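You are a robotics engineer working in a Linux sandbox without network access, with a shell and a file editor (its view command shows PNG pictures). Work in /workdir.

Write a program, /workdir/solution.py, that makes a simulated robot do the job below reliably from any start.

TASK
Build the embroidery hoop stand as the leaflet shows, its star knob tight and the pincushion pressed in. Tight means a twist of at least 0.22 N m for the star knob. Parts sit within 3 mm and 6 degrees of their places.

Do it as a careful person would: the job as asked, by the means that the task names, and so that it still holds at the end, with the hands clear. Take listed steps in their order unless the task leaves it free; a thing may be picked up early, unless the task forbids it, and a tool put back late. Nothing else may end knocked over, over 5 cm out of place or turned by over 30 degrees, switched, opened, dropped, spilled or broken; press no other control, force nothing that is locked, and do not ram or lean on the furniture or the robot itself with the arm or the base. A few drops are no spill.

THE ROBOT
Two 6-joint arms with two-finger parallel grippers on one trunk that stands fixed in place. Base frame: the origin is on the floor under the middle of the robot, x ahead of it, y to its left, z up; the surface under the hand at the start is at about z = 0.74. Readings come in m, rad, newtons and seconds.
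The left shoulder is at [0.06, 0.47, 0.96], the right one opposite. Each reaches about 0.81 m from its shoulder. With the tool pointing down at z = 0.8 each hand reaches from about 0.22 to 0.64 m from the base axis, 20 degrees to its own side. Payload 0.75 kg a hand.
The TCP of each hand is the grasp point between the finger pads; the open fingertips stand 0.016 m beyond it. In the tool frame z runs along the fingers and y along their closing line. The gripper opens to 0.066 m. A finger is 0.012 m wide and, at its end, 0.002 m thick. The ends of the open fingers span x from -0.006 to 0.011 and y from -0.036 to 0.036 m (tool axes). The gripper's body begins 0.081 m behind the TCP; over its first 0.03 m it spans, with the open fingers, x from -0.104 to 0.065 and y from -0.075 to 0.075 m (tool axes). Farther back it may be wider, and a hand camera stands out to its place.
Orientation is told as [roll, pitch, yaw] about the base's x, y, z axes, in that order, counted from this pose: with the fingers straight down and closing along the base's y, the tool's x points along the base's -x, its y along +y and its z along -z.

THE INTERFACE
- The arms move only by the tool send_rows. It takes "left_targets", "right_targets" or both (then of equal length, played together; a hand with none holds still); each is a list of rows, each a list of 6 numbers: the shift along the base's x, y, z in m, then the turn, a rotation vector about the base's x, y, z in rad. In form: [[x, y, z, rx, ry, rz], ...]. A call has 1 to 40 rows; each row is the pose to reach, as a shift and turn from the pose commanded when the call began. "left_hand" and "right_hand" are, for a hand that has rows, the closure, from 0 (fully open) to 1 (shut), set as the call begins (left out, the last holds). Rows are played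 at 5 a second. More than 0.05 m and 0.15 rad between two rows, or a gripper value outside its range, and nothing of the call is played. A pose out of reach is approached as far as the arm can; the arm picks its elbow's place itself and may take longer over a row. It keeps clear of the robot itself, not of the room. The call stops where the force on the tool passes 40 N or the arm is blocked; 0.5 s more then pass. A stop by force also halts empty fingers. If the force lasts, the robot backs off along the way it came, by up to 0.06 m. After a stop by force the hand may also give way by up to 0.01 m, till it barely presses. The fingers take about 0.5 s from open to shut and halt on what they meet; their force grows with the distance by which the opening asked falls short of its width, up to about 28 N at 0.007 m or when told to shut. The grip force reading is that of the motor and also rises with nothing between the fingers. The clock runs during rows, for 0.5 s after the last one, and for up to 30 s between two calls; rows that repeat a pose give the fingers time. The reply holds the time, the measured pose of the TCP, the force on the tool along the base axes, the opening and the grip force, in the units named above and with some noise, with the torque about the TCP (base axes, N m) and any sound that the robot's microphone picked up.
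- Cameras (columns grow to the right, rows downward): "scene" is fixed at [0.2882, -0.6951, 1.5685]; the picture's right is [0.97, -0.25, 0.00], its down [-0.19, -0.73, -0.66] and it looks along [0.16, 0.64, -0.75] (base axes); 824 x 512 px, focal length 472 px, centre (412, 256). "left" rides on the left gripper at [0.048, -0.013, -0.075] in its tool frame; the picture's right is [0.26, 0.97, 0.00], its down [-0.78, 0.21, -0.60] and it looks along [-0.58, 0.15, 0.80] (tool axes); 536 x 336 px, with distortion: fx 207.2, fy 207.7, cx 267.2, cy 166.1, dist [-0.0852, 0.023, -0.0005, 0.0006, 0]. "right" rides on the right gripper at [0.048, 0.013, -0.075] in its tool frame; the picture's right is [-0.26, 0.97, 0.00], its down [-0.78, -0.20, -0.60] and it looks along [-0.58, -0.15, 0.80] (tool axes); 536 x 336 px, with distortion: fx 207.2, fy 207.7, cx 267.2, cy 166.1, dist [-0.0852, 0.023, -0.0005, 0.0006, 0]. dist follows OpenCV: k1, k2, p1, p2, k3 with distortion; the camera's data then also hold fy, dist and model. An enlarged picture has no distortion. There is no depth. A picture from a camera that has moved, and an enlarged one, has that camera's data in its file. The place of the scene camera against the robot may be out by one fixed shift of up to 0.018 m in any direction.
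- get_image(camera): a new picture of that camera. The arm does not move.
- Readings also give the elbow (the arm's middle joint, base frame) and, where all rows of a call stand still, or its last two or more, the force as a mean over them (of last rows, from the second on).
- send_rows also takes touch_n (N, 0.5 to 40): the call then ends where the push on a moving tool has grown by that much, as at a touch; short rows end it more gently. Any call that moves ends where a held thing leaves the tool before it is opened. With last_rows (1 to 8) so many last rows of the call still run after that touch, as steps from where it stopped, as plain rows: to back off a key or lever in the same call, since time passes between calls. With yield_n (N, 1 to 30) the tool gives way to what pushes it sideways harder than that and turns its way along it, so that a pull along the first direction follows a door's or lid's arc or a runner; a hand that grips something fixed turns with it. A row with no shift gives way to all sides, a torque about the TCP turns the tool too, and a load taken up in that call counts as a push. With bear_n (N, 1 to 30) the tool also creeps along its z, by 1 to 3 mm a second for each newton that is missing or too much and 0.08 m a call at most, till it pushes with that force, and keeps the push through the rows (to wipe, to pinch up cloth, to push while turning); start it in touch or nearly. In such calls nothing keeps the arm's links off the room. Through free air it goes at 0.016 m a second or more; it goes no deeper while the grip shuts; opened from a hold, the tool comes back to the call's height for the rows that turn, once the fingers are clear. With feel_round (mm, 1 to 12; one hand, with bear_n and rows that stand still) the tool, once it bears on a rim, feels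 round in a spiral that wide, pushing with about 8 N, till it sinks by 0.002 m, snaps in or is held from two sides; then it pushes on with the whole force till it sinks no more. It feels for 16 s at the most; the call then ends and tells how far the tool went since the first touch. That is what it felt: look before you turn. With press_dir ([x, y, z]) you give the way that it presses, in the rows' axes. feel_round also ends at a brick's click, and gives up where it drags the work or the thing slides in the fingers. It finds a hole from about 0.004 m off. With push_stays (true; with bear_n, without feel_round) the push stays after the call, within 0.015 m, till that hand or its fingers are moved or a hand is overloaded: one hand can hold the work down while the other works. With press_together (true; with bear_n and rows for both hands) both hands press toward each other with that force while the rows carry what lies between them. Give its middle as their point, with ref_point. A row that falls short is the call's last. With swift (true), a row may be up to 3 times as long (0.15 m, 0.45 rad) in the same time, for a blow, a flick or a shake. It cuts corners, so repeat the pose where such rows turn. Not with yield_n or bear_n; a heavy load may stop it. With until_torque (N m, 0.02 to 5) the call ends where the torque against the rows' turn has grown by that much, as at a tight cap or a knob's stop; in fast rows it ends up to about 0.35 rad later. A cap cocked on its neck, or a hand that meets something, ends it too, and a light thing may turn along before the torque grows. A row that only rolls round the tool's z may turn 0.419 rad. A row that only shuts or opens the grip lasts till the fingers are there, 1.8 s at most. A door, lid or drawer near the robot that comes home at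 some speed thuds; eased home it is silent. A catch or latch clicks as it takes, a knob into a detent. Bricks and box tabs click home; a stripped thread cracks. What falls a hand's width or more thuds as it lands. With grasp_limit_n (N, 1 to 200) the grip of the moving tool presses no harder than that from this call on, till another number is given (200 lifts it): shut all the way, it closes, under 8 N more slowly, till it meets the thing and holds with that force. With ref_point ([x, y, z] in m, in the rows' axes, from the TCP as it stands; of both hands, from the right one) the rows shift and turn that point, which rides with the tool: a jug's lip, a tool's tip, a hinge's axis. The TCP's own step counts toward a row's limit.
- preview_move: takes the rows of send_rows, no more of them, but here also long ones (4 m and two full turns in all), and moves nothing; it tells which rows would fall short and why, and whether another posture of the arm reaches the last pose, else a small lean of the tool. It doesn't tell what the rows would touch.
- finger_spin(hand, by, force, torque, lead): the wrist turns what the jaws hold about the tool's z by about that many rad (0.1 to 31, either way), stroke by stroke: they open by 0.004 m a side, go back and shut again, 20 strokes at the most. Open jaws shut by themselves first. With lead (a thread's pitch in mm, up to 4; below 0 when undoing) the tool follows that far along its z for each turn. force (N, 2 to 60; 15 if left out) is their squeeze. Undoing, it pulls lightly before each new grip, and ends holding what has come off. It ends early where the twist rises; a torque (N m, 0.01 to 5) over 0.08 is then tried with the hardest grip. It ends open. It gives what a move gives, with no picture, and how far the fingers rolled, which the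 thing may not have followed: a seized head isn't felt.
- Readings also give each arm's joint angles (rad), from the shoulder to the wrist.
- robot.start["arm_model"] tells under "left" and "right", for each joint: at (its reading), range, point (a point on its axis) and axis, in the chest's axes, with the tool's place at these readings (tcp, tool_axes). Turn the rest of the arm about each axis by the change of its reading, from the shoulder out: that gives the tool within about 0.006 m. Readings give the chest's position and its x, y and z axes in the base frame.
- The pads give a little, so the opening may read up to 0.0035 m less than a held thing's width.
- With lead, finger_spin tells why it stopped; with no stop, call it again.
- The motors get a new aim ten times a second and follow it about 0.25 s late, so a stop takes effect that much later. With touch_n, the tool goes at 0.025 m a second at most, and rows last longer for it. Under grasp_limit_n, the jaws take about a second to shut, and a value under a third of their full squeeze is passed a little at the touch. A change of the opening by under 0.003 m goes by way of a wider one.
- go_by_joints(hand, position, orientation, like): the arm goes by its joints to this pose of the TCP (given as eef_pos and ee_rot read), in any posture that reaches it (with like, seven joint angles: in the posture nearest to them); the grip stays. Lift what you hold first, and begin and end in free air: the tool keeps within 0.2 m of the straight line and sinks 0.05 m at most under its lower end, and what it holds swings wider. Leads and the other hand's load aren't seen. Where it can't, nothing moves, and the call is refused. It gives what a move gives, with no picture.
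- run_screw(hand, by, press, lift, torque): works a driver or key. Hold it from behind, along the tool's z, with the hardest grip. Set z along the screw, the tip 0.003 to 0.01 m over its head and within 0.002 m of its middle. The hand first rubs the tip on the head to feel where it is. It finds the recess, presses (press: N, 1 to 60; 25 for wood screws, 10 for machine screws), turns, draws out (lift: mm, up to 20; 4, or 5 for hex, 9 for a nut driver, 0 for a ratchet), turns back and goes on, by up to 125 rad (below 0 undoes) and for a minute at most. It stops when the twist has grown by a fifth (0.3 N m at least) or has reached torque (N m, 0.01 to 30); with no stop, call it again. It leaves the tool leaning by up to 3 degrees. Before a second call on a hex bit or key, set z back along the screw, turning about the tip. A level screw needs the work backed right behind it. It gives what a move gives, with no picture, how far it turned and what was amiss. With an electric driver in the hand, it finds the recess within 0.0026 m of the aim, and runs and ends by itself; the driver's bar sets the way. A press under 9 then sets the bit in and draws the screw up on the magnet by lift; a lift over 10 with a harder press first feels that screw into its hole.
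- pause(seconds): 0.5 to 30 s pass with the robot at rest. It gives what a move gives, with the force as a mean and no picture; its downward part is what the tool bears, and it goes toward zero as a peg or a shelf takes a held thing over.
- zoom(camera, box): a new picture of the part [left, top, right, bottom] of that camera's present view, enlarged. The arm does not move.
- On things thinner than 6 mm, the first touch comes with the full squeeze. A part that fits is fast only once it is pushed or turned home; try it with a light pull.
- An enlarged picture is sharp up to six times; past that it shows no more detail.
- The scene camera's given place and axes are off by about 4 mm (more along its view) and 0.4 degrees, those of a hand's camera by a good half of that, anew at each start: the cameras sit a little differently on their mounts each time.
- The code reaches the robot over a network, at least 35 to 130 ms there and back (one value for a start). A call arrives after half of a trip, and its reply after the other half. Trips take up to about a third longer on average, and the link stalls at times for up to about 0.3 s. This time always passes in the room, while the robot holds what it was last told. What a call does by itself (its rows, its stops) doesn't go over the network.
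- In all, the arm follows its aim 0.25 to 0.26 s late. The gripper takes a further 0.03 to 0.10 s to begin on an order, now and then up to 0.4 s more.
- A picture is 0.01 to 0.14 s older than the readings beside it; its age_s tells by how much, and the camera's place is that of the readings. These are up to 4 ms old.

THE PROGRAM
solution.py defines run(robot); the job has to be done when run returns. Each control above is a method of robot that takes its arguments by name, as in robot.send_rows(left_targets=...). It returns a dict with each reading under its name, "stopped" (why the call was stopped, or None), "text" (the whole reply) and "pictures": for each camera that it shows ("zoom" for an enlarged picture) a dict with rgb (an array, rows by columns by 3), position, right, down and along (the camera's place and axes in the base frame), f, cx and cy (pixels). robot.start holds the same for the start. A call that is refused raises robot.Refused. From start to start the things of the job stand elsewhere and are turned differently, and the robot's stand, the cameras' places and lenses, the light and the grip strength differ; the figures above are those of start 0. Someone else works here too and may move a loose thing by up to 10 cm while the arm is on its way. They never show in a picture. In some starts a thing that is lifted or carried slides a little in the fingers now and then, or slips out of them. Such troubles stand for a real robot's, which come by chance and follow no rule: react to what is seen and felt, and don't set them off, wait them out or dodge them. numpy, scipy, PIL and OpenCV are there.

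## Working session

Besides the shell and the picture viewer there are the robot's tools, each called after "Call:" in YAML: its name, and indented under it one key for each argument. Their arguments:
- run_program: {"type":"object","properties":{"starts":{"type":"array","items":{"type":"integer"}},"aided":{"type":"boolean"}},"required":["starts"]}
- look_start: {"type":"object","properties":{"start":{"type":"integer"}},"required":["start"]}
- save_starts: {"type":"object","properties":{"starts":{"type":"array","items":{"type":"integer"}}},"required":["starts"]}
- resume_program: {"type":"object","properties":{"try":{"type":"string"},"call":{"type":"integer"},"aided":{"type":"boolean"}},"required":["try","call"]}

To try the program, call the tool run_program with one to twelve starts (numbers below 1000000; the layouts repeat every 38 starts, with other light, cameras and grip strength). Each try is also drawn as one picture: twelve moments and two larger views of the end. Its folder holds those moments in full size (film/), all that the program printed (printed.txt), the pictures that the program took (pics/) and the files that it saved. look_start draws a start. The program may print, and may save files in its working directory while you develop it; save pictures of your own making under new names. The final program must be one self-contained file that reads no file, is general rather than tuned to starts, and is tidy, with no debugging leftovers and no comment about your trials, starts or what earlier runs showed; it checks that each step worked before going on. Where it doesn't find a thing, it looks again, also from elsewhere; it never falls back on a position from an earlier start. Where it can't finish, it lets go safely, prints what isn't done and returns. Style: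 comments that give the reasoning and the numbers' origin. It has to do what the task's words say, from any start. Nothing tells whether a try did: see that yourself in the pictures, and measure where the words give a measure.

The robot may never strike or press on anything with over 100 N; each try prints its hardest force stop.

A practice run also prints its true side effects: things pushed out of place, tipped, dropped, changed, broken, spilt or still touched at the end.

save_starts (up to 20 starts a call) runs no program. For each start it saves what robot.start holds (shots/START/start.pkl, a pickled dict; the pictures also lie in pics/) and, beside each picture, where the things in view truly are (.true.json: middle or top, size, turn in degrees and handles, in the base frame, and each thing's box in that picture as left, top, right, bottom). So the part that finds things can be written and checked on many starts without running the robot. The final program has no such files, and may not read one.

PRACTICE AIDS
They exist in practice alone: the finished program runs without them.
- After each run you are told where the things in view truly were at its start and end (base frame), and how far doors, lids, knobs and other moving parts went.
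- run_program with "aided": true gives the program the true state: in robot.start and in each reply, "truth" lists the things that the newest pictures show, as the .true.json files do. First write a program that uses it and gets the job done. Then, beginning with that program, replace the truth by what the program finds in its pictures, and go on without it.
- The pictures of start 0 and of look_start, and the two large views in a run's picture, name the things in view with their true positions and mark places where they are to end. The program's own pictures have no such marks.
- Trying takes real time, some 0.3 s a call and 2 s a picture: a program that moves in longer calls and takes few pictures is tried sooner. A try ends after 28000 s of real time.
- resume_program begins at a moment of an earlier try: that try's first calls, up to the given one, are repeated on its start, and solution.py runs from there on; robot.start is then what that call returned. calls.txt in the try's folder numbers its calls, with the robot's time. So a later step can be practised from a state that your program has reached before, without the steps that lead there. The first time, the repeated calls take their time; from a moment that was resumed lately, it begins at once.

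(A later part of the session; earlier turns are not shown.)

```bash
cd /workdir; cat src/g_evidence.py src/h_find.py
```

```text
# ---------------------------------------------------------------- searching the table

# Mean and spread of each paint in View's channels, with a green board as white and the
# brighter parts of the picture as brightness 0.
PAINTS = {
    "wood": ((-0.1, 0.25, 0.20), (0.35, 0.04, 0.05)), "green": ((0.05, 0, 0), (0.3, 0.04, 0.04)),
    "dark": ((-0.7, 0.26, 0.05), (0.35, 0.09, 0.07)), "black": ((-0.7, 0.03, -0.07), (0.35, 0.06, 0.05)),
    "red": ((-0.45, 1.1, -0.09), (0.5, 0.2, 0.07)), "rose": ((-0.4, 0.85, -0.23), (0.5, 0.2, 0.08)),
    "brass": ((-0.1, 0.28, 0.5), (0.6, 0.09, 0.12)),
}
TABLE_HUE = np.array([0.31, 0.2])
# How far from upright a thing can come to rest (degrees); the others look alike upside down.
STEEPEST = {"board": 0, "base": 0, "inner hoop": 25, "outer hoop": 25, "knob": 180, "pincushion": 180}


def paint_maps(views, casts):
    """For each view, how like each paint its pixels are, at half size.

    Exposure differs from picture to picture and the colour cast from camera to
    camera; both are read off the work area, which is mostly bare table.
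    casts keeps each camera's first one, as closer views may show no table.
    """
    colours = []
    for view in views:
        uv = view.project(AREA)[0]
        uv = uv[view.holds(uv)].astype(int)
        colours.append(np.vstack([view.image[uv[:, 1], uv[:, 0]], view.image[50::100, 50::200].reshape(-1, 3)]))
    for view, own in zip(views, colours):
        hues = np.vstack([c for v, c in zip(views, colours) if v.camera.name == view.camera.name])[:, 1:]
        cast = np.median(hues[np.argsort(length(hues - TABLE_HUE - 0.03))[:len(hues) // 3]], 0) - TABLE_HUE
        cast = casts.setdefault(view.camera.name, cast)
        image = cv2.pyrDown(view.image) - np.r_[np.percentile(own[:, 0], 70), cast].astype(np.float32)
        yield [np.exp(-0.5 * (((image - mean) / width) ** 2).sum(2)) for mean, width in np.float32(list(PAINTS.values()))]


class Evidence:
    """What the views show between two corners of the table, gathered in cells above it.

    A cell holds the edge that the views see through it, as a quadratic form of
    its direction, and the paints. Only where a thing really is do the views
    agree, and any pose of a shape can be rated by looking up a few cells.
    """

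    def __init__(self, views, casts, low, high, cell=3 * MM):
        self.low, self.cell = np.r_[low, TABLE_Z], cell
        axes = [np.arange(a, b, cell) for a, b in zip(self.low, np.r_[high, TABLE_Z + 0.062])]
        self.size = np.array([len(axis) for axis in axes])
        self.columns = grid(axes[0], axes[1], [TABLE_Z])
        self.floor = np.full(len(self.columns), TABLE_Z)
        sums = np.zeros((len(self.columns), self.size[2], 7 + len(PAINTS)), np.float32)
        i, j = np.triu_indices(3)
        for view, paints in zip(views, paint_maps(views, casts)):
            uv, depth = view.project(self.columns + 20 * MM * EZ)
            seen = np.flatnonzero((np.abs(uv / view.size - 0.5) < 0.55).all(1) & (view.f / depth > 330))
            for live in np.array_split(seen, len(seen) // 20000 + 1) if len(seen) else ():
                level = int(np.clip(np.log2(0.6 * cell * view.f / np.median(depth[live])) + 0.5, 0, 5))
                at = view.project(self.columns[live, None] + (axes[2] - TABLE_Z)[:, None] * EZ)[0]
                R, slant = view.camera.T[:3, :3], (uv[live] - view.c) / view.f
                a, b = ((R[:, k] - slant[:, k:k + 1] * R[:, 2]).astype(np.float32) for k in (0, 1))
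                norm = np.where(i == j, -2, -4).astype(np.float32) / (a * a + b * b).sum(1, keepdims=True)
                forms = np.stack([a[:, i] * a[:, j] - b[:, i] * b[:, j], a[:, i] * b[:, j] + b[:, i] * a[:, j]], 1)
                layers = [sample(view.field(level), at / 2 ** level) @ (forms * norm[:, None])]
                layers += [sample(paint, at / 2) for paint in paints] + [np.ones(at.shape[:2], np.float32)]
                sums[live] += np.dstack(layers) * view.holds(at)[..., None]
        sums += np.r_[0.1 * (i == j), [0.05] * len(PAINTS), 0.5].astype(np.float32)  # an unseen cell may hold anything
        sums = (sums[..., :-1] / sums[..., -1:]).reshape(-1, 6 + len(PAINTS))
        self.edges, self.paints = sums[:, :6].copy(), sums[:, 6:].copy()

    def index(self, P):
        cells = np.clip((P - self.low) / self.cell + 0.5, 0, self.size - 1).astype(np.int32)
        return (cells[..., 0] * self.size[1] + cells[..., 1]) * self.size[2] + cells[..., 2]

    def explain(self, body):
        """Take out what a known thing accounts for; a slab becomes a floor for others."""
        around = grid(*[(-self.cell, 0, self.cell)] * 3)
        edges = carry(body.T, np.vstack([body.shape.sharp[:, :3], body.shape.points]))
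        self.edges[self.index(edges[:, None] + around)] = 0
        paint = self.paints[:, list(PAINTS).index(body.shape.sketch[1])]
        if body.name in SLABS:
            within = -body.distance(self.columns + 8 * MM * EZ)
            self.floor[within > 3 * MM] = TABLE_Z + SLABS[body.name] * MM
            paint[np.repeat(within > -5 * MM, self.size[2])] *= 0.3 if body.name == "base" else 0
        else:
            paint[self.index(body.points[:, None] + around)] = 0

    def painted(self, shape, R, at):
        """How much of the shape's paint there is within it, and how much round it, at each pose."""
        _, paint, spots = shape.sketch
        likeness = self.paints[self.index(spots @ R.swapaxes(-1, -2) + at[..., None, :]), list(PAINTS).index(paint)]
        return likeness[..., :32].mean(-1), likeness[..., 32:].mean(-1)

    def edged(self, P, along):
        i, j = np.triu_indices(3)
        along = along.astype(np.float32)
        return np.einsum("npk,npk->np", self.edges[self.index(P)], along[..., i] * along[..., j]).clip(-0.05, 0.5).mean(1)

    def brink(self):
        """The table's front edge, where the wood begins, as (x at y = 0, slope)."""
        lines, y = grid(np.arange(0.2, 0.42, 2 * MM), np.arange(-0.2, 0.2, 0.005)), np.arange(-0.45, 0.45, 0.01)
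        P = (lines[:, :1] + lines[:, 1:] * y)[..., None] * EX + y[:, None] * EY + TABLE_Z * EZ
        wood = [self.paints[self.index(P + k * 12 * MM * EX), list(PAINTS).index("wood")].mean(1) for k in (1, -1)]
        return lines[np.argmax(self.edged(P, 0 * P + EY) * (wood[0] - wood[1]).clip(0))]

    def spin(self, body):
        """Turn a nearly round thing about its axis until its lugs, lobes or clamp are where they are seen."""
        lines = body.shape.sharp
        poses = np.array([body.T @ upright(0, angle) for angle in np.arange(0, 360, 2) * DEG])
        turned = poses[:, :3, :3].swapaxes(1, 2)
        P = lines[:, :3] @ turned + poses[:, None, :3, 3]
        merit = self.edged(P, lines[:, 3:6] @ turned)
        if body.name == "outer hoop":
            clamp = length(lines[:, :2]) > 86 * MM
            merit += 0.3 * self.paints[self.index(P[:, clamp]), list(PAINTS).index("brass")].mean(1)
        body.local = poses[merit.argmax()]

    def rate(self, shape, R, xy, lines):
        """The merits and heights of the shape, turned by each R and let down at each xy."""
        turned = R.swapaxes(1, 2)
        P = lines[:, :3] @ turned + np.c_[xy, np.zeros(len(xy))][:, None]
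        height = (self.floor[self.index(P) // self.size[2]] - P[..., 2]).max(1) + shape.low[2]
        P[..., 2] += height[:, None]
        within, around = self.painted(shape, R, np.c_[xy, height])
        return self.edged(P, lines[:, 3:6] @ turned) * (0.03 + np.maximum(within - 0.6 * around, 0)), height

    def guesses(self, name, count):
        """The likeliest poses of the named thing, best first and unlike each other."""
        shape, steepest = SHAPES[name], STEEPEST.get(name, 90) * DEG
        lines, rng = shape.sketch[0], np.random.default_rng(0)
        tilts = np.minimum(np.r_[np.zeros(1500), rng.uniform(0, steepest, 3000), [np.pi / 2] * 500], steepest)
        spins = rng.uniform(0, 2 * np.pi, (2, len(tilts)))
        turns = Rotation.from_euler("ZXZ", np.c_[spins[0], tilts, spins[1]]).as_matrix()
        turns = turns[(np.ptp(turns[:, 2] @ lines[:, :3].T, axis=1) < 0.055) | (tilts == 0)]  # else it would fall
        # Each try puts some edge point of the shape over a cell that holds an edge and some of its paint.
        paint = self.paints[:, list(PAINTS).index(shape.sketch[1])]
        lure = (length(self.edges) * (paint + 0.02) ** 2).reshape(len(self.columns), -1).max(1).astype(float) + 1e-9
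        R = turns[rng.integers(len(turns), size=40000)]
        xy = self.columns[rng.choice(len(lure), len(R), p=lure / lure.sum()), :2] \
            - np.einsum("nij,nj->ni", R[:, :2], lines[rng.integers(len(lines), size=len(R)), :3])
        merit = np.concatenate([self.rate(shape, R[k:k + 2000], xy[k:k + 2000], lines)[0] for k in range(0, len(R), 2000)])
        # The best then climb by random steps, in the end rated by all their edges.
        for keep, step in ((1500, 6), (500, 5), (200, 4), (200, 2.5), (60, 2), (60, 1)):
            best = np.argsort(-merit)[:keep]
            R, xy = R[best], xy[best]
            lines = lines if keep > 100 else np.vstack([lines, shape.sharp[::2, :6]])
            merit = self.rate(shape, R, xy, lines)[0]
            for k in range(16):
                swivel = rng.normal(size=(keep, 3)) * [steepest > 0, steepest > 0, 1] * 0.6 * step * MM / shape.radius
                new_R = Rotation.from_rotvec(swivel).as_matrix() @ R
                new_xy = xy + rng.normal(size=(keep, 2)) * 0.6 * step * MM + ((R - new_R) @ shape.centre)[:, :2]
                if k % 4 == 0:
                    spin = np.pi if k == 0 else rng.uniform(0, 2 * np.pi, (keep, 1))
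                    new_R, new_xy = R @ Rotation.from_rotvec(spin * EZ).as_matrix(), xy
                new = self.rate(shape, new_R, new_xy, lines)[0]
                better = new > merit
                R[better], xy[better], merit[better] = new_R[better], new_xy[better], new[better]
            merit = merit * self._novelty(xy + (R @ shape.centre)[:, :2], merit)
        found = []
        for k, height in zip(np.argsort(-merit), self.rate(shape, R, xy, lines)[1][np.argsort(-merit)]):
            body = Body(name, shape, pose(R[k], np.r_[xy[k], height]))
            #D body.merit = merit[k]
            if len(found) < count and all(other.distance(body.points).max() > 1.5 * self.cell for other in found):
                found.append(body)
        return found

    @staticmethod
    def _novelty(places, merit):
        """Marks down tries that have many better ones at the same place, so that other places stay in the race."""
        ahead = ((length(places[:, None] - places) < 15 * MM) & (merit > merit[:, None])).sum(1)
        return 1 / (1 + 3 * ahead / len(merit))


# ---------------------------------------------------------------- finding things

AREA = grid(np.linspace(0.22, 0.76, 12), np.linspace(-0.6, 0.6, 25), [TABLE_Z + 0.02])  # what the hands can reach
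# The kit, the easiest to find first.
KIT = ["board", "board", "base", "outer hoop", "inner hoop", "pincushion", "spool", "dark arm", "knob", "column",
       "leg", "leg", "leg", "leg", "pale arm", "washer"]
# Views of the work area for each hand: x, y towards its own side, bearing towards the
# middle, tilt, distance. They work every joint, so that the arm's errors can be told apart.
SURVEY = [(0.39, 0.27, -25, -30, 0.32), (0.49, 0.06, -85, -15, 0.28), (0.36, 0.12, -15, 15, 0.30),
          (0.32, 0.17, 10, 10, 0.31), (0.31, 0.21, 45, 15, 0.34), (0.52, 0.04, 40, 20, 0.33),
          (0.45, 0.42, 100, 0, 0.31), (0.48, 0.48, 100, 5, 0.30)]
# A guess's merit: chance agreement stays under the first, a thing in plain view gets over the second.
DOUBTFUL, SURE = 0.42, 0.64


class Finder(Cell):
    """Finds the kit on the table, and finds things again that have moved."""

    def __init__(self, robot):
        super().__init__(robot)
        self.casts, self.brink, self.holes = {}, None, []

    def tiles(self):
        """The work area in enlarged pictures from the fixed camera, at about 1.6 pixels a millimetre."""
        lens = self.robot.start["pictures"]["scene"]
        whole = View(lens, self.scene)
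        uv, depth = whole.project(AREA)
        uv = uv[whole.holds(uv)]
        span = whole.size / np.clip(1600 * np.median(depth) / lens["f"], 1, 6)
        low, high = np.maximum(uv.min(0) - 8, 0), np.minimum(uv.max(0) + 8, whole.size) - span
        counts = np.ceil(np.maximum(high - low, 0) / (0.95 * span)).astype(int) + 1
        views = []
        for corner in grid(*map(np.linspace, low, high, counts)).clip(0, whole.size - span):
            if ((uv > corner) & (uv < corner + span)).all(1).any():
                box = [int(v) for v in (*corner, *(corner + span))]
                views.append(View(self.robot.zoom(camera="scene", box=box)["pictures"]["zoom"], self.scene))
        return views

    def sighting(self, hand, T):
        self.travel(hand, T, **hand.jaws(OPEN))
        return self.snap(hand.camera), hand.q

    def survey(self, hand):
        side = np.sign(hand.shoulder[1])
        return [self.sighting(hand, hand.viewing(np.array([x, side * y, TABLE_Z]), -side * bearing * DEG, tilt * DEG, far))
                for x, y, bearing, tilt, far in SURVEY]

    def seat_camera(self, hand, views):
        """Find how the hand's camera sits on its mount, from the fingertips in its pictures."""
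        search(views[:3], hand.tips, hand.camera, spread(2.5, 0.2), hand.pieces, (2, 1, 0.5))
        fit = Fit(views, hand.tips, {hand.camera: spread(2.5, 0.1)}, hand.pieces, (1.5, 0.8, 0.5), {hand.camera: hand.told_mount})
        #D log('mount', twist_between(hand.told_mount, hand.camera.local) / spread(1, 1), np.array(fit.support(*hand.tips)))

    def orient(self, hand, view, q, least=0.45, surprise=6.0):
        """Find where a kept picture was taken from by the known things in it, and learn the arm's errors from that."""
        marks, stance, doubt = self.standing(), view.camera.parent, hand.uncertainty(q)
        stance.local = expected = hand.truly(q, hand.errors)
        search([view], marks, stance, doubt, marks, (12, 6, 6, 3, 3, 1.5))
        fit = Fit([view], marks, {stance: 3 * doubt}, marks)
        share, found = fit.support(*marks)
        #D log('   orient', hand.name, '%.2f %d' % (share, found), twist_between(expected, stance.T) / spread(1, 1), doubt / spread(1, 1))
        good = share > least and found > 25 and (np.abs(twist_between(expected, stance.T)) < surprise * doubt).all()
        if good:
            hand.learn(q, stance.T, fit.covariance(stance))
        return good

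    def calibrate(self, hand):
        """Survey the table with one hand. Gives the views that agree on the arm's errors."""
        sightings = self.survey(hand)
        self.retire(hand)
        self.seat_camera(hand, [view for view, _ in sightings])
        for view, q in sightings:
            hand.stand_at(q)
            self.keep(view)

        def agreeing(first):
            """Clear matches are taken first; what they teach narrows the search in the other pictures."""
            hand.errors, hand.doubt, views = np.zeros(22), np.eye(22), []
            for least in (0.65, 0.45):
                views += [view for view, q in sightings[first:] + sightings[:first]
                          if view not in views and self.orient(hand, view, q, least, 3.2)]
            return views

        counts = {}
        for first in (0, 3, 6, 1, 4):  # one false match early on misleads the rest: then begin elsewhere
            views = agreeing(first)
            counts[first] = len(views)
            if len(views) >= len(sightings) - 1:
                break
        else:
            views = agreeing(max(counts, key=counts.get))
        #D log('calibrated', hand.name, counts)
        hand.note(hand.reply)
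        return views

    def freedom(self, body, shift=3):
        """The spread of a loose thing's pose: one that lies flat can only slide."""
        yaw = shift * MM / body.shape.radius / DEG
        return lying(shift, yaw) if tilt_of(body.T) < 0.5 * DEG else spread(shift, yaw)

    def settle(self, body):
        """Lay a thing that is within 2.5 mm of lying flat exactly on what is under it, or into its hole."""
        x, y, z = body.T[:3, 3]
        tenon = TENONS.get(body.name, 0) * MM
        floor = TABLE_Z + max([0] + [SLABS[slab.name] * MM - tenon for slab in self.standing(body)
                                     if slab.name in SLABS and slab.distance([(x, y, TABLE_Z + 8 * MM)])[0] < 0])
        if body.name in SLABS or max(abs(z - floor) - tenon / 4, tilt_of(body.T) * body.shape.radius) < 2.5 * MM:
            body.local = upright((x, y, floor), yaw_of(body.T))

    def examine(self, body, views, evidence, sigma=None):
        """Fit a guess to the eight best views. Gives its merit, from its edges and its paint."""
        worth = [view.holds(view.project(body.points)[0]).mean() * view.f / length(view.eye - body.centre)
                 for view in views]
        views = [views[i] for i in np.argsort(worth)[-8:] if worth[i] > 0]
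        doubt = spread(2.5, 2.5 * MM / body.shape.radius / DEG) if sigma is None else sigma
        search(views, [body], body, self.freedom(body) if sigma is None else sigma, self.things, (4, 2.5, 1.5, 0.8))
        if body.name in ("inner hoop", "outer hoop", "knob"):
            Fit(views, [body], {body: doubt}, self.things, (2.5, 1.5))
            evidence.spin(body)
        share, found = Fit(views, [body], {body: doubt}, self.things, (2.5, 1.5, 1, 0.6)).support(body)
        paint = evidence.painted(body.shape, body.T[:3, :3], body.T[:3, 3])[0]
        #D log('      guess', body.name, '%.3f %.2f %d paint %.2f' % (getattr(body, 'merit', 0), share, found, paint), body.centre / MM, 'tilt %.0f' % (tilt_of(body.T) / DEG))
        return share * found / (found + 10) * min(paint / 0.2, 1) + 0.2 * paint

    def recognise(self, name, views, evidence, sigma=None):
        """The named thing at the best of the evidence's guesses, if the pictures bear it out."""
        guesses = evidence.guesses(name, 6 if name in (*SLABS, "knob") else 3)
        if name not in SLABS:  # the cells tell a small thing's place better than its lean
            at = guesses[0].centre * [1, 1, 0]
            at[2] = evidence.floor[evidence.index(at) // evidence.size[2]]
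            guesses.append(Body(name, SHAPES[name], pose(swing(guesses[0].T[:3, 2], EZ) @ guesses[0].T[:3, :3], at)))
        if STEEPEST.get(name) == 180:  # and which way up it is least of all
            flip = pose(turn(EX * np.pi), 2 * SHAPES[name].sketch[2][:32].mean(0) * EZ)
            guesses += [Body(name, body.shape, body.T @ flip) for body in guesses[:2]]
        homes = [board.T @ pose(at=np.array([k * x, k * y, SLABS["board"] - TENONS[name]]) * MM)
                 for board in self.all("board") for k in (1, -1) for x, y in HOMES.get(name, ())]
        guesses += [Body(name, SHAPES[name], T) for T in homes
                    if evidence.painted(SHAPES[name], T[:3, :3], T[:3, 3])[0] > 0.15
                    and all(length(T[:3, 3] - body.T[:3, 3]) > 10 * MM for body in self.things)]
        for body in guesses:
            body.merit = self.examine(body, views, evidence, sigma)
        best = max(guesses, key=lambda body: body.merit)
        return best if best.merit > DOUBTFUL else None

    def adjust(self, views, reaches=(2.5, 1.2, 0.6)):
        """Fit all loose things and all cameras to each other."""
        things = self.standing()
        free = {view.camera.parent or view.camera: spread(3, 0.4) for view in views}
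        free |= {body: self.freedom(body) for body in things if body.parent is None}
        return Fit(views, things, free, things, reaches)

    def find_slabs(self, tiles):
        """The boards and the base, whose known sizes also tell the fixed camera's true height."""
        evidence = Evidence(tiles, self.casts, AREA.min(0)[:2], AREA.max(0)[:2], cell=5 * MM)
        for name in KIT[:3]:
            body = self.recognise(name, tiles, evidence, spread(10, 0.5, 2))
            if body:
                self.things.append(body)
                sight = body.centre - self.scene.T[:3, 3]
                evidence.explain(Body(name, body.shape, shifted(body.T, sight * (TABLE_Z - body.T[2, 3]) / sight[2])))
        if not self.things:
            raise Lost("the kit is not in the fixed camera's view")
        self.scene.local = shifted(self.scene.T, EZ * np.median([TABLE_Z - body.T[2, 3] for body in self.things]))
        for body in self.things:
            self.settle(body)
        self.adjust(tiles, (6, 3, 1.5, 0.8))

    def gather(self, views, low, high, cell=3 * MM):
        """The evidence of the views for anything that is not yet known."""
        evidence = Evidence(views, self.casts, low[:2], high[:2], cell)
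        for body in self.standing():
            evidence.explain(body)
        return evidence

    def find_parts(self, views):
        evidence = self.gather(views, AREA.min(0), AREA.max(0))
        self.brink = evidence.brink()
        for name in self.missing():
            body = self.recognise(name, views, evidence)
            if body:
                self.settle(body)
                self.things.append(body)
                evidence.explain(body)

    def missing(self):
        return [name for i, name in enumerate(KIT) if KIT[:i].count(name) >= len(self.all(name))]

    def fence(self):
        """Keep the hands off the leaflet's easel, which leans back by 36 degrees just beyond the boards."""
        foot = max(body.points[:, 0].max() for body in self.things if body.name in SLABS) / MM + 25
        corners = [(foot + x, y, z) for x, z in ((0, 0), (195, 270), (400, 0)) for y in (-600, 600)]
        self.no_go = [Body("easel", Shape(50).hull(corners, "black").done(), pose(at=TABLE_Z * EZ))]

    def mark_leg_board(self):
        """The board in which the legs stand also has two pegs, on the same side."""
        feet = np.array([leg.T[:3, 3] for leg in self.all("leg")])
        homes = np.c_[HOMES["leg"], [SLABS["board"] - TENONS["leg"]] * 4] * MM

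        def misfit(board, yaw):
            return np.median(length(carry(board.T @ upright(0, yaw), homes)[:, None] - feet).min(1))

        board, yaw = min(itertools.product(self.all("board"), (0, np.pi)), key=lambda guess: misfit(*guess))
        board.local = board.T @ upright(0, yaw)
        self.things += [Body("peg", SHAPES["peg"], pose(at=np.r_[at, 0] * MM), board) for at in PEGS]
        self.holes = [(board, home / MM) for home in homes]

    def take_stock(self):
        for hand in self.hands:
            self.unblock_scene(hand, AREA)
        views = [self.keep(view) for view in self.tiles()]
        self.find_slabs(views)
        self.fence()
        for hand in self.hands:
            views += self.calibrate(hand)
        self.adjust(views)
        self.find_parts(views)
        self.adjust(views)
        #D report(self, views)
        for body in list(self.things):
            self.settle(body)
            if body.merit < SURE or tilt_of(body.T) > 15 * DEG:
                self.find_again(body)
        for name in self.missing():
            self.things.append(self.locate(name))
        self.fence()
        self.mark_leg_board()

    def look_round(self, centre, radius):
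        """Views of a part of the table from several sides, by the empty hands and the fixed camera."""
        points = centre + grid([-radius, 0, radius], [-radius, 0, radius], [0])
        views, ways = [], [unit(self.scene.T[:3, 3] - centre)]
        for hand in sorted(self.hands, key=lambda hand: -length(hand.shoulder - centre)):
            tools = np.array([hand.viewing(centre, bearing * DEG, tilt * DEG, np.clip(2 * radius, 0.25, 0.33))
                              for bearing in range(0, 360, 20) for tilt in (-20, 0, 15, 30)])
            cost = hand.strain(tools) + np.where(self.clearance(tools, gripper_skin(66), self.standing()) > 15 * MM, 0, np.inf)
            sides = unit((tools @ hand.camera.local)[:, :3, 3] - centre)
            nearer = length(hand.shoulder - centre) <= length(self.other(hand).shoulder - centre)
            for _ in range(5 - len(ways) if nearer or self.other(hand).held else 1):
                if hand.held is None and cost.min() < np.inf:
                    best = np.argmin(0.1 * cost + (sides @ np.array(ways).T).max(1))
                    ways.append(sides[best])
                    cost[sides @ sides[best] > 0.98] = np.inf
                    wide, q = self.sighting(hand, tools[best])
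                    if self.orient(hand, self.keep(wide), q):
                        views.append(self.keep(self.snap(hand.camera, points)))
                        views[-1].camera = wide.camera
            self.unblock_scene(hand, points)
        return views + [self.keep(self.snap(self.scene, points))]

    def look_for(self, name, place, radius):
        centre = np.r_[place[:2], TABLE_Z + 0.02]
        views = self.look_round(centre, radius)
        body = self.recognise(name, views, self.gather(views, centre - radius, centre + radius, min(radius / 25, 3 * MM)))
        #D log('  look_for', name, centre, radius, len(views), body and (body.centre / MM, body.merit, tilt_of(body.T) / DEG)); show(Fit(views, [body] * bool(body), {}, self.things, (0.6,)), views, '')
        return body

    def locate(self, name, near=None):
        """Look for a thing where it was, then round about, then all over the table."""
        close = SHAPES[name].radius + 30 * MM
        looks = [(place, 0.2) for place in grid([0.36, 0.6], [-0.13, -0.42, 0.15, 0.42])]
        if near is not None:
            looks = [(near, close), (near, close + 0.12)] + sorted(looks, key=lambda look: length(look[0] - near[:2]))
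        for place, radius in looks:
            body = self.look_for(name, place, radius)
            if body and (radius > close or length(body.centre[:2] - place[:2]) > 25 * MM):
                body = self.look_for(name, body.centre, close)
            if body and body.merit > (DOUBTFUL + SURE) / 2:
                self.settle(body)
                return body
        raise Lost(f"the {name} is nowhere to be seen")

    def find_again(self, body):
        family, before = self.family(body), body.centre
        self.things = [other for other in self.things if other not in family]
        body.attach(None)
        try:
            body.local = self.locate(body.name, before).T
        finally:
            self.things += family
        if length(body.centre - before) < 3 * MM:  # it was there all along, and only shows poorly
            body.plain *= 0.85
```

```bash
cd /workdir; cat src/i_plan.py
```

```text
# ---------------------------------------------------------------- choosing hands, grips and places

class Grip:
    """A way to hold a part: hold is the tool's pose in the part's frame."""

    def __init__(self, at, bearing, width, tilt, cost=0.0):
        """at (mm) is where the fingers pinch and how low their tips go."""
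        R = tool_pose(0, bearing * DEG, tilt * DEG)[:3, :3]
        z, x0, x1, _, _ = FINGER[0]
        lowest = min(R[2] @ (x0, 0, z), R[2] @ (x1, 0, z))
        self.hold = pose(R, (at - np.r_[R[:2] @ ((x0 + x1) / 2, 0, z - 3), lowest]) * MM)
        self.width = width * MM
        self.cost = cost + (tilt / 30) ** 2  # leaning fingers bear on less of the part


def grips(name, sites, tilts=range(-80, 81, 10)):
    """The grips at sites (place, bearing, width, cost) in which the open gripper clears the part itself."""
    found = [Grip(np.array(at), bearing, width, tilt, cost) for at, bearing, width, cost in sites for tilt in tilts]
    return [grip for grip in found
            if SHAPES[name].distance(carry(grip.hold, gripper_skin(round(grip.width / MM) + 10)[:, :3])).min() > 0]


def rim_sites(radius, angles, height, width):
    return [(radius * heading(a * DEG) + height * EZ, a + side, width, 0) for a in angles for side in (90, -90)]


# Beside the notch, where an arm is whole; farther out or less deep only if need be.
ARM_SITES = [((x, 0, z), bearing, 32, (x > 30) + (z > 2)) for x in (28, 42) for z in (2, 7) for bearing in (0, 180)]
GRIPS = {name: grips(name, *how) for name, how in {
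    "base": [[((*POST, 30), a, 18 if a % 180 else 12, 0) for a in range(0, 360, 90)]],
    "spool": [[((0, 0, 18), 0, 25.5, 0)]],
    "pincushion": [[((0, 0, 16), 0, 39.5, 0)]],
    "column": [[((0, 0, 16), 0, 41.6, 0)]],
    "dark arm": [ARM_SITES],
    "pale arm": [ARM_SITES],
    "washer": [[((0, 0, 1.2), 0, 27.2, 0)]],
    "knob": [[((0, 0, 8), 0, 37, 0)]],
    "leg": [[((0, 0, 45), 0, 14, 0)]],
    "inner hoop": [rim_sites(72.5, (25, 45, 65), 5, 7), range(-40, 41, 10)],
    "outer hoop": [rim_sites(79.9, range(-60, 241, 15), 6, 6.2), range(-40, 41, 10)],
}.items()}
# The one grip in which the wrist can spin the knob: upright, and on its axis.
SPINNING = min(GRIPS["knob"], key=lambda grip: grip.cost)
SPINNING.hold[:2, 3] = 0
# How many turns about its axis leave a part as it was; the others count as round.
FOLDS = {"base": 1, "dark arm": 2, "pale arm": 2, "inner hoop": 4, "outer hoop": 1}
REGRIP_COST = 4.0  # as much as leaning the fingers by 60 degrees
STROKE = 2.75  # rad each way, within the wrist's roll
UPRIGHT_REACH = 0.565  # from the shoulder: upper arm and forearm, less room for corrections

Carry = collections.namedtuple("Carry", "cost hand grip pick put seat")


class Seat(Body):
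    """Where a part is to go (mm).

    gates are the heights above that at which it meets a tip or a rim. short is
    the height at which the fingers have to let go.
    """

    def __init__(self, on, at, gates=(), yaw=0.0, short=0):
        super().__init__("seat", local=upright(np.multiply(at, MM), yaw), parent=on)
        self.gates, self.short = np.multiply(gates, MM), short * MM
        self.headroom = max(self.gates, default=0) - self.short + 10 * MM


def alike(part, T):
    """The poses that cannot be told from T."""
    n = FOLDS.get(part.name, 24)
    return np.array([T @ upright(0, 2 * np.pi * k / n) for k in range(n)])


def nearest_alike(part, T, near):
    step = 2 * np.pi / FOLDS.get(part.name, 1e6)
    M = T[:3, :3].T @ near[:3, :3]
    return T @ upright(0, step * round(np.arctan2(M[1, 0] - M[0, 1], M[0, 0] + M[1, 1]) / step))


def way_out(tools):
    """The direction nearest to upward in which open fingers slide off a part."""
    closing = tools[..., :3, 1]
    return unit(EZ - closing * closing[..., 2:])


def gaps(shape, poses, other):
    """The distance of the shape, at each of a stack of poses, from another body."""
    relative, small, large = inverse(other.T) @ poses, shape, other.shape
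    if small.radius > large.radius:
        relative, small, large = np.linalg.inv(relative), large, small
    return large.distance(carry(relative, small.few).reshape(-1, 3)).reshape(-1, len(small.few)).min(1)


class Planner(Finder):
    """Works out which hand takes a thing, how, and by way of which places."""

    def rate(self, hand, tools, width, obstacles):
        """The cost of going to each of the tool poses with the jaws this far open, and away again."""
        out, skin = way_out(tools), gripper_skin(round(width / MM))
        cost = hand.strain(tools) + 0.5 * hand.strain(shifted(tools, 15 * MM * out)) \
            + np.where(np.abs(tools[:, 2, 1]) < 0.55, 6 * tools[:, 2, 1] ** 2, np.inf)
        for lift in (0, 0.02, 0.05, 0.09):
            live = np.flatnonzero(cost < np.inf)
            if not len(live) or not obstacles:
                break
            above = hand.raised(shifted(tools[live], min(lift, 0.05) * out[live]), max(lift - 0.05, 0))
            room = self.clearance(above, skin, obstacles)
            cost[live] += np.where(room > 0, 0.5 * np.exp(-np.abs(room) / (4 * MM)), np.inf)
            if lift == 0:  # better where the jaws can also open wide
                cost[live] += self.clearance(above, gripper_skin(round(width / MM) + 12), obstacles) < 0
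        return cost

    def options(self, part, seat=None, roughly=False):
        """For each hand and grip, the cost and the best tool pose with the part on the seat, or where it is.

        Roughly, only the arms' reach is looked at.
        """
        T, headroom = (shifted(seat.T, seat.short * EZ), seat.headroom) if seat else (part.T, 0)
        kit, obstacles = GRIPS[part.name], [] if roughly else self.standing(part)
        tools = alike(part, T)[None] @ np.array([grip.hold for grip in kit])[:, None]
        flat = tools.reshape(-1, 4, 4)
        cost = np.array([self.rate(hand, flat, kit[-1].width + 10 * MM, obstacles) + 0.5 * hand.strain(shifted(flat, headroom * EZ))
                         for hand in self.hands]).reshape(2, len(kit), -1)
        if seat is None and part.parent in self.hands:
            cost[:] = np.inf
            cost[self.hands.index(part.parent), kit.index(part.parent.grip)] = 0
        return cost.min(2), tools[np.arange(len(kit)), cost.argmin(2)]

    def best_carry(self, part, source, target, seat):
        """The best hand and grip that two sets of options share."""
        kit = GRIPS[part.name]
        cost = source[0] + target[0] + [grip.cost for grip in kit]
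        h, g = np.unravel_index(cost.argmin(), cost.shape)
        return Carry(cost[h, g], self.hands[h], kit[g], source[1][h, g], target[1][h, g], seat)

    def on_table(self, P):
        """How far points lie within the part of the table that is known to be there and clear."""
        known = np.vstack([board.points for board in self.all("board")])
        x, y = P[..., 0], P[..., 1]
        return np.min([x - self.brink[0] - self.brink[1] * y, known[:, 0].max() - x,
                       y - known[:, 1].min() + 0.05, known[:, 1].max() + 0.05 - y], 0)

    def rests(self, part, avoid=()):
        """Free places where the part can be set down: a leg needs a hole, the others level ground."""
        others = self.standing(part) + list(avoid)
        if part.name == "leg":
            seats = [Seat(on, at, [TENONS["leg"]]) for on, at in self.holes]
            return [seat for seat in seats if all(length(leg.T[:3, 3] - seat.T[:3, 3]) > 10 * MM for leg in self.all("leg"))]
        yaws = np.random.default_rng(0).uniform(0, 2 * np.pi, 1200)
        spots = np.array([upright(at, yaw) for at, yaw in
                          zip(grid(np.linspace(0.25, 0.62, 24), np.linspace(-0.4, 0.4, 50), [TABLE_Z]), yaws)])
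        core = carry(spots, part.shape.few * [0.75, 0.75, 0] + 10 * MM * EZ)  # the rest may overhang
        free = self.on_table(core).min(1) > 10 * MM
        for body in sorted(others, key=lambda body: body.name not in SLABS):
            upon = (body.distance(core.reshape(-1, 3)).reshape(len(spots), -1).max(1) < -5 * MM) \
                & (body.name in SLABS and body not in avoid)
            spots[upon, 2, 3] += SLABS.get(body.name, 0) * MM
            free &= upon | (gaps(part.shape, spots, body) > 14 * MM)
        return [Seat(None, T[:3, 3] / MM, yaw=yaw_of(T)) for T in spots[free]]

    def cheapest(self, rests, move_to, best):
        """The best of the moves to the rests, looking closely only at those that are roughly good."""
        for move in sorted((move_to(rest, True) for rest in rests), key=lambda move: move.cost)[:150]:
            if move.cost + 0.5 < best.cost:
                best = min(best, move_to(move.seat, False), key=lambda move: move.cost)
        return best

    def plan(self, part, seat, regrip_cost=REGRIP_COST):
        """The first carry of the cheapest way to the seat, if need be by way of a resting place."""
        source, target = self.options(part), self.options(part, seat)
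        direct = self.best_carry(part, source, target, seat)

        def by_way_of(rest, roughly):
            between = self.options(part, rest, roughly)
            first = self.best_carry(part, source, between, rest)
            return first._replace(cost=first.cost + regrip_cost + self.best_carry(part, between, target, seat).cost)

        if direct.cost <= regrip_cost + source[0].min() + target[0].min():
            return direct
        return self.cheapest(self.rests(part), by_way_of, direct)

    def plan_aside(self, part, avoid):
        """The carry to a resting place clear of the bodies to avoid, and near the middle, where both hands reach."""
        source = self.options(part)

        def aside(rest, roughly):
            move = self.best_carry(part, source, self.options(part, rest, roughly), rest)
            return move._replace(cost=move.cost + 10 * abs(rest.T[1, 3]))

        return self.cheapest(self.rests(part, avoid), aside, Carry(np.inf, *[None] * 5))

    def plan_slide(self, base, for_spinning):
        """The base's way to where its post is within reach, and the parts that lie in that way.

        The knob can only be spun by a hand that stands upright over the post.
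        Beyond that, the less either hand has to lean its fingers, the better.
        """
        moves = grid(np.arange(-0.2, 0.011, 0.01), np.arange(-0.1, 0.101, 0.005), [0], [0], [0], np.arange(-28, 29, 14) * DEG)
        post = base.T @ pose(at=np.r_[POST, 0] * MM)
        reach = np.array([length((post[:3, 3] + moves[:, :3] - hand.root)[:, :2]) for hand in self.hands])
        cost = for_spinning * 1000 * np.maximum(reach - UPRIGHT_REACH, 0).min(0) \
            + 200 * (np.maximum(reach - 0.54, 0) ** 2).sum(0) + length(moves * [10, 10, 0, 0, 0, 3]) + (length(moves) > MM)
        ways = np.array([[nudged(post, k * move) for move in moves] for k in (0.35, 0.7, 1)]) @ inverse(post) @ base.T
        cost[self.on_table(carry(ways[-1], base.shape.few)).min(1) < min(self.on_table(base.points).min() - MM, 5 * MM)] = np.inf
        crowded = {}
        for body in self.standing(base):
            wanted = {"board": 8, "dark arm": 25, "pale arm": 25}.get(body.name, 14) * MM  # for fingers to get at it
            wanted = min(wanted, gaps(base.shape, base.T[None], body)[0] - MM)
            crowded[body] = np.min([gaps(base.shape, stage, body) for stage in ways], 0) < wanted
            cost[crowded[body]] += REGRIP_COST if body.name in GRIPS else np.inf
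        best = cost.argmin()
        #D log('slide', moves[best], 'cost %.1f' % cost[best], 'reach', reach[:, best], [b.name for b in crowded if crowded[b][best]])
        return [Body("base", base.shape, T) for T in (base.T, *ways[:, best])], [body for body in crowded if crowded[body][best]]

    def plan_spin(self, knob):
        """The upright grip on the knob, with the wrist wound back for a stroke."""
        tools = alike(knob, upright(knob.T[:3, 3])) @ SPINNING.hold
        hand = min(self.hands, key=lambda hand: hand.strain(tools).min())
        tool = tools[np.abs(hand.joints_for(tools)[:, 5] + STROKE).argmin()]
        return Carry(hand.strain(tools).min(), hand, SPINNING, tool, tool, None)

    def plan_hold(self, handle, motion=np.eye(4)):
        """How to hold the base by its post, or by a part on it, all through a motion."""
        kit = GRIPS[handle.name]
        tools = (alike(handle, handle.T)[:, None] @ np.array([grip.hold for grip in kit])).reshape(-1, 4, 4)
        cost = np.array([self.rate(hand, tools, kit[-1].width + 10 * MM, self.standing(handle)) + hand.strain(motion @ tools)
                         for hand in self.hands]) + np.resize([grip.cost for grip in kit], len(tools))
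        h, i = np.unravel_index(cost.argmin(), cost.shape)
        return Carry(cost[h, i], self.hands[h], kit[i % len(kit)], tools[i], motion @ tools[i], None)

    def plan_shove(self, arm):
        """The hand, the tool pose and the shift that draw a cross arm into the open, by shut fingertips in its slot."""
        shifts, others = grid(*[np.arange(-0.05, 0.051, 0.0025)] * 2, [0]), self.standing(arm)
        spots = shifted(upright((*arm.centre[:2], TABLE_Z), yaw_of(arm.T)), shifts)
        room = np.min([gaps(arm.shape, spots, body) for body in others] + [self.on_table(spots[:, :3, 3])], 0)
        goal = spots[np.argmax(np.minimum(room, 22 * MM) - 0.1 * length(shifts))]
        depth = (8 if arm.name == "pale arm" else 2) * MM  # 5 to 6 mm into the slot
        start, end = carry(arm.T, (depth + 4 * MM) * EZ) - 4 * MM * EZ, carry(goal, depth * EZ)
        pokes = [Grip(0, bearing, 0, tilt) for bearing in range(0, 360, 30) for tilt in (0, 15, 30, 45)]
        holds = np.array([poke.hold for poke in pokes])
        cost = np.array([sum(self.rate(hand, shifted(holds, at), 0, others) for at in (start, end)) for hand in self.hands]) \
            + [2 * poke.cost for poke in pokes]
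        if cost.min() == np.inf:
            raise Lost(f"no hand gets at the {arm.name}")
        h, i = np.unravel_index(cost.argmin(), cost.shape)
        return self.hands[h], shifted(holds[i], start), end - start
```

```bash
cd /workdir; cat src/j_work.py
```

```text
# ---------------------------------------------------------------- handling

class Handler(Planner):
    """Picks things up, sets them down and fits them on, going by what the hands' cameras see."""

    def offset(self, part, seat):
        """The twist from the seat to where the part is."""
        return twist_between(nearest_alike(part, seat.T, part.T), part.T)

    def glance(self, hand, part):
        """Look at a part, and at what carries it, with the hand that is about to take it."""
        root = part.chain()[-1]
        family, before, radius = self.family(root), root.local, root.shape.radius
        points = np.vstack([root.points, part.points])
        view = self.snap(hand.camera, root.centre + (points - root.centre) * (1 + 12 * MM / radius))
        sigma = 3 * MM / radius / DEG
        doubt = spread(2, 0.2, sigma, 0.3) if tilt_of(root.T) < 1 * DEG else spread(2, sigma / 2)
        search([view], family, root, doubt * 1.5, self.blockers)
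        fit = Fit([view], family, {hand: hand.uncertainty(hand.q), root: doubt}, self.blockers, (2.5, 1.2, 0.6), {root: before})
        #D show(fit, [view], ''); log('   glance', part.name, np.array(fit.support(*family)) * [100, 1], 'drift', twist_between(hand.truly(hand.q, hand.errors), hand.T) / spread(1, 1), 'moved', twist_between(before, root.local) / spread(1, 1))
        if fit.support(*family)[0] < root.plain:
            root.local = before
            raise Moved(root)
        hand.believe()

    def reach_for(self, hand, part, tool, openings):
        """Bring the fingers to this pose at the part, as far open as there is room for."""
        hold, out = inverse(part.T) @ tool, way_out(tool)
        clear = (part.points @ out).max() - carry(tool, TIPS) @ out + 12 * MM
        self.travel(hand, hand.raised(shifted(tool, out * clear), 15 * MM), **hand.jaws(OPEN))
        self.glance(hand, part)
        tool = nearest_alike(part, part.T, tool @ inverse(hold)) @ hold
        room = np.array([self.clearance(tool[None], gripper_skin(round(width / MM) + 3), self.standing(part))[0]
                         for width in openings])
        opening = openings[room > min(room.max() - 0.1 * MM, 0)].max()
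        hand.line(shifted(tool, out * clear), **hand.jaws(opening))
        hand.line(shifted(tool, out * 5 * MM))
        for _ in range(3):
            hand.approach(tool, TIPS)
            miss = twist_between(tool, hand.T)
            #D log('   at grip', miss / spread(1, 1), 'open %.0f room %.1f' % (hand.width / MM, room.max() / MM))
            if length(miss[:2]) < 2 * MM and abs(miss[2]) < 1.5 * MM:
                break
        if length(miss[:3]) > 4 * MM:
            raise Trouble(f"the fingers do not get round the {part.name}")
        return tool

    def pinch(self, part, move):
        """Shut the jaws on the part. Gives the tool pose that was aimed at."""
        hand, width = move.hand, move.grip.width
        tool = self.reach_for(hand, part, move.pick, width + np.array([10, 14, 18, 22]) * MM)
        hand.set_jaws(0)
        #D log('   gripped %.1f of %.1f' % (hand.width / MM, width / MM), twist_between(tool, hand.T) / spread(1, 1), 't', hand.reply['time_s'])
        if not -(3.5 * MM + 0.1 * width) < hand.width - width < 3 * MM:  # the pads give
            raise Trouble(f"the jaws shut to {hand.width / MM:.0f} mm on the {part.name}")
        return tool

    def pick(self, part, move):
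        hand, meant = move.hand, inverse(self.pinch(part, move)) @ part.T
        hand.held, hand.grip = part, move.grip
        part.attach(hand)
        part.local = shifted(part.local, (meant - part.local)[1, 3] * EY)  # the jaws centre it
        hand.rise(25 * MM, 6 * MM)

    def let_go(self, hand, part):
        hand.set_jaws(hand.width + 14 * MM)
        top = max(body.points[:, 2].max() for body in self.family(part))
        hand.rise(top - carry(hand.T, TIPS)[2] + 15 * MM)

    def release(self, hand, onto=None):
        part, hand.held = hand.held, None
        part.attach(onto)
        self.let_go(hand, part)

    def spot(self, hand, points):
        """Bring the other hand's camera to where it sees the points from the side."""
        spotter, middle = self.other(hand), points.mean(0)
        towards = np.arctan2(*(middle - spotter.shoulder)[1::-1])
        tools = [spotter.viewing(middle, towards + aside * DEG, tilt * DEG, distance)
                 for aside in range(-60, 61, 20) for tilt in (23, 38, 51) for distance in (0.2, 0.26, 0.32)]
        if unit(carry(inverse(spotter.T), middle) - spotter.camera.local[:3, 3]) @ SIGHT > 0.9:
            tools.append(spotter.T)
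        tools = np.array(tools)
        eyes = (tools @ spotter.camera.local)[:, :3, 3]
        ways = unit(eyes - middle)
        cost = spotter.strain(tools) + 3 * length(eyes - middle) + ways[:, 2] \
            + (ways @ unit(hand.camera.T[:3, 3] - middle)) ** 2 + 0.3 * (length(eyes - spotter.camera.T[:3, 3]) > MM)
        cost[self.clearance(tools, gripper_skin(66), self.standing()) < 15 * MM] = np.inf
        best, least = None, np.inf
        for i in np.argsort(cost):
            if cost[i] < least and min(self.arms_apart(spotter, tools[i], shifted(hand.T, -drop * EZ)) for drop in (0, 0.07)) > 20 * MM:
                hidden = hidden_from(eyes[i], points, self.standing() + hand.pieces).mean()
                if cost[i] + 2 * hidden < least:
                    best, least = tools[i], cost[i] + 2 * hidden
        #D log('   spot %.2f' % least, best is not None and (best @ spotter.camera.local)[:3, 3] - middle)
        if best is None:
            raise Trouble("there is no place to watch from")
        if length(twist_between(best, spotter.T)) > 1e-6:
            if min(self.arms_apart(spotter, tool) for tool in self.route(spotter, best)) < 10 * MM:
                self.retire(spotter)
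            self.fly(spotter, self.route(spotter, best), **spotter.jaws(OPEN))

    def joint_points(self, part, seat, height):
        """Points round the lower end of the part, this high over its seat, and round what it is about to meet."""
        points = carry(seat.T, part.shape.points[part.shape.points[:, 2] < 25 * MM][::3]) + height * EZ
        return np.vstack([points + 10 * MM * EZ, points - 20 * MM * EZ])

    def single_out(self, part, views):
        """Search ever more widely for a part, until it is plainly seen."""
        before, best = part.local, (-1, None)
        for size in (2, 5, 10):
            sigma = spread(size, size * MM / min(part.shape.radius, 0.04) / DEG)
            if size > 2 and part.parent in self.hands:
                sigma *= [1, 0.2, 1, 0.2, 1, 0.2]  # between the pads it can only slide and swing
            part.local = before
            search(views, [part], part, sigma, self.blockers, (3, 3, 2, 1.5, 0.8, 0.5)[2 * (size == 2):])
            share = Fit(views, [part], {part: spread(1.5, 3)}, self.blockers, (1.5, 0.8)).support(part)[0]
            if share > best[0] + 0.05:
                best = share, part.local
            if share > part.plain:
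                break
        part.local = best[1]

    def watch(self, part, seat, wide=False, play=lying(1.5, 0.7)):
        """Find the part against what carries its seat, with both hands' cameras; play is how that may have shifted."""
        ground = seat.chain()[-1]
        built, before = [body for body in self.family(ground) if body is not part], ground.local
        points = np.vstack([ground.points, part.points]) if wide else self.joint_points(part, seat, self.offset(part, seat)[2])
        views = [self.snap(hand.camera, points) for hand in self.hands]
        free = {hand: hand.uncertainty(hand.q) if wide else spread(0.8, 0.15) for hand in self.hands} | {ground: play}
        search(views, built, ground, play * (2.5 if wide else 1.5), self.blockers)
        fit = Fit(views, built, free, self.blockers, (5, 2.5, 1.2, 0.6)[not wide:], {ground: before})
        if fit.support(*built)[0] < 0.75 * ground.plain:
            #D show(fit, views, ''); log('   ground lost', wide, fit.support(*built))
            ground.local = before
            if wide:
                raise Moved(ground)
            return self.watch(part, seat, True, 2 * play)
        self.single_out(part, views)
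        free |= {body: spread(0.3, 0.2, 0.7, 0.1) for body in built if body is not ground} | {part: spread(1.5, 3)}
        fit = Fit(views, built + [part], free, self.blockers, (2, 1.2, 0.8, 0.5))
        #D show(fit, views, ''); log('   watch', 'WIDE' * wide, 'off', self.offset(part, seat) / spread(1, 1), 'sup', np.array([fit.support(*b, view=v)[0] for b in ([part], built) for v in views]), 'slid %.1f' % (length(twist_between(before, ground.local)[:3]) / MM), 'drift', *[twist_between(h.truly(h.q, h.errors), h.T)[:3] / MM for h in self.hands])
        for hand in self.hands:
            hand.believe()
        if fit.support(part)[0] < 0.65 * part.plain:
            raise Trouble(f"the {part.name} is not seen where it should be")
        return self.offset(part, seat)

    def over(self, hand, seat, height):
        """The tool pose that holds the part this high straight above its seat."""
        return shifted(nearest_alike(hand.held, seat.T, hand.held.T), height * EZ) @ inverse(hand.held.local)

    def sink(self, hand, seat, height):
        """Let the part down along what guides it, in steps, as each millimetre past a jam adds a newton."""
        part, jams = hand.held, 0
        while jams < 2 and (above := self.offset(part, seat)[2] - height) > 2.5 * MM:
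            goal = shifted(hand.T, -above / np.ceil(above / (11 * MM)) * EZ)
            hand.line(goal, 6 * MM)
            #D self.tell('sink %.1f' % (height / MM), hand, seat)
            if (hand.T - goal)[2, 3] > 2.5 * MM:
                hand.wriggle(hand.by_wrist(hand.joints_for(goal), TIPS)[0], TIPS, 3 * MM)
                #D self.tell('sink wriggle', hand, seat)
                jams += 1

    def pass_gate(self, hand, seat, gate):
        """Get the held part past a tip or into a rim: aim and push; if it rests on the edge, rub it about."""
        part = hand.held

        def blocked():
            return self.offset(part, seat)[2] > gate - 2.2 * MM

        for attempt in range(7):
            if not blocked():
                return
            mouth = part.local[:3, 3]
            pressing = hand.approach(self.over(hand, seat, gate - 0.5 * MM), mouth, beyond=5 * MM)
            #D self.tell('peck %.1f' % (gate / MM), hand, seat)
            if blocked():
                hand.wriggle(pressing, mouth, 3 * MM)
                #D self.tell('wriggle', hand, seat)
            if blocked() and attempt % 2 and part.name not in FOLDS:  # its 8 N would swing a part held at one side
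                hand.feel_round()
                #D self.tell('felt', hand, seat); log(told(hand.reply))
            self.watch(part, seat)
        raise Trouble(f"the {part.name} does not go on")

    def bring(self, part, move):
        """Bring the held part to just above its first gate, in sight of both hands."""
        hand, seat = move.hand, move.seat
        # The first look is from above the post, as someone may have moved the base meanwhile.
        self.travel(hand, hand.raised(move.put, max(seat.headroom, TABLE_Z + 0.1 - seat.T[2, 3] - seat.short) + 4 * MM))
        self.spot(hand, self.joint_points(part, seat, seat.gates[0]))
        height = self.watch(part, seat, wide=True)[2]
        if length(self.offset(part, seat)[:2]) > 8 * MM:
            hand.line(self.over(hand, seat, max(height, seat.gates[0] + 10 * MM)))
        hand.line(self.over(hand, seat, seat.gates[0] + 5 * MM))
        #D self.tell('hover', hand, seat)
        self.watch(part, seat)

    def insert(self, hand, seat):
        part = hand.held
        for _ in range(3):
            for gate in seat.gates:
                self.sink(hand, seat, gate + 5 * MM)
                self.pass_gate(hand, seat, gate)
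            self.sink(hand, seat, seat.short)
            # Once it is well past its last gate, it drops home when let go.
            if self.offset(part, seat)[2] < seat.short + 2.5 * MM or self.watch(part, seat)[2] < seat.gates[-1] - 4 * MM:
                return
        raise Trouble(f"the {part.name} jams")

    def set_down(self, part, move):
        hand = move.hand
        self.travel(hand, hand.raised(move.put, 25 * MM))
        hand.line(self.over(hand, move.seat, -2 * MM), 6 * MM)
        #D self.tell('down', hand, move.seat)
        self.release(hand)
        part.local = upright((*part.T[:2, 3], move.seat.T[2, 3]), yaw_of(part.T))

    def shove(self, arm):
        hand, tool, shift = self.plan_shove(arm)
        tool = self.reach_for(hand, arm, tool, np.zeros(1))
        hand.line(shifted(tool, shift + 4 * MM * unit(shift * [1, 1, 0])), 3 * MM)  # the slot leaves 4 mm of play
        hand.rise(0.04)
        arm.local = shifted(arm.T, shift)
        self.find_again(arm)

    def carry_out(self, part, move):
        #D move.hand and log('== carry', part.name, 'cost %.1f' % move.cost, move.hand.name, 'tilt %.0f' % (tilt_of(move.grip.hold @ pose(DOWN)) / DEG), 'from', part.T[:3, 3], 'to', move.seat.T[:3, 3], 'gates' * len(move.seat.gates[:1]), 'call', self.robot.calls, 't', self.robot.t)
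        hand, seat = move.hand, move.seat
        if move.cost == np.inf:
            raise Lost(f"no hand gets the {part.name} to its place")
        if hand.held is None:
            self.pick(part, move)
        if seat.parent is None:
            return self.set_down(part, move)
        self.bring(part, move)
        self.insert(hand, seat)
        self.release(hand, seat.parent)
        part.local = inverse(seat.parent.T) @ nearest_alike(part, seat.T, part.T)
        self.check(hand, part, seat)

    def check(self, hand, part, seat):
        """Look how a part sits; if it is not seen, look again from elsewhere."""
        try:
            return self.watch(part, seat)
        except Trouble:
            hand.rise(0.04)
            self.spot(hand, self.joint_points(part, seat, 0))
            return self.watch(part, seat, wide=True)

    def recover(self, part, trouble):
        """Get the hands clear, and look for whatever is no longer known to be where it was."""
        #D log('TROUBLE', trouble, 't', self.robot.t)
        for hand in self.hands:
            if hand.held and not hand.holds():
                hand.held.attach(None)
                hand.held = None
            if hand.held is None:
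                hand.set_jaws(hand.width + 14 * MM)
            hand.rise(0.05)
        lost = trouble.body if isinstance(trouble, Moved) else part
        if lost.parent not in self.hands:
            self.find_again(lost)
```

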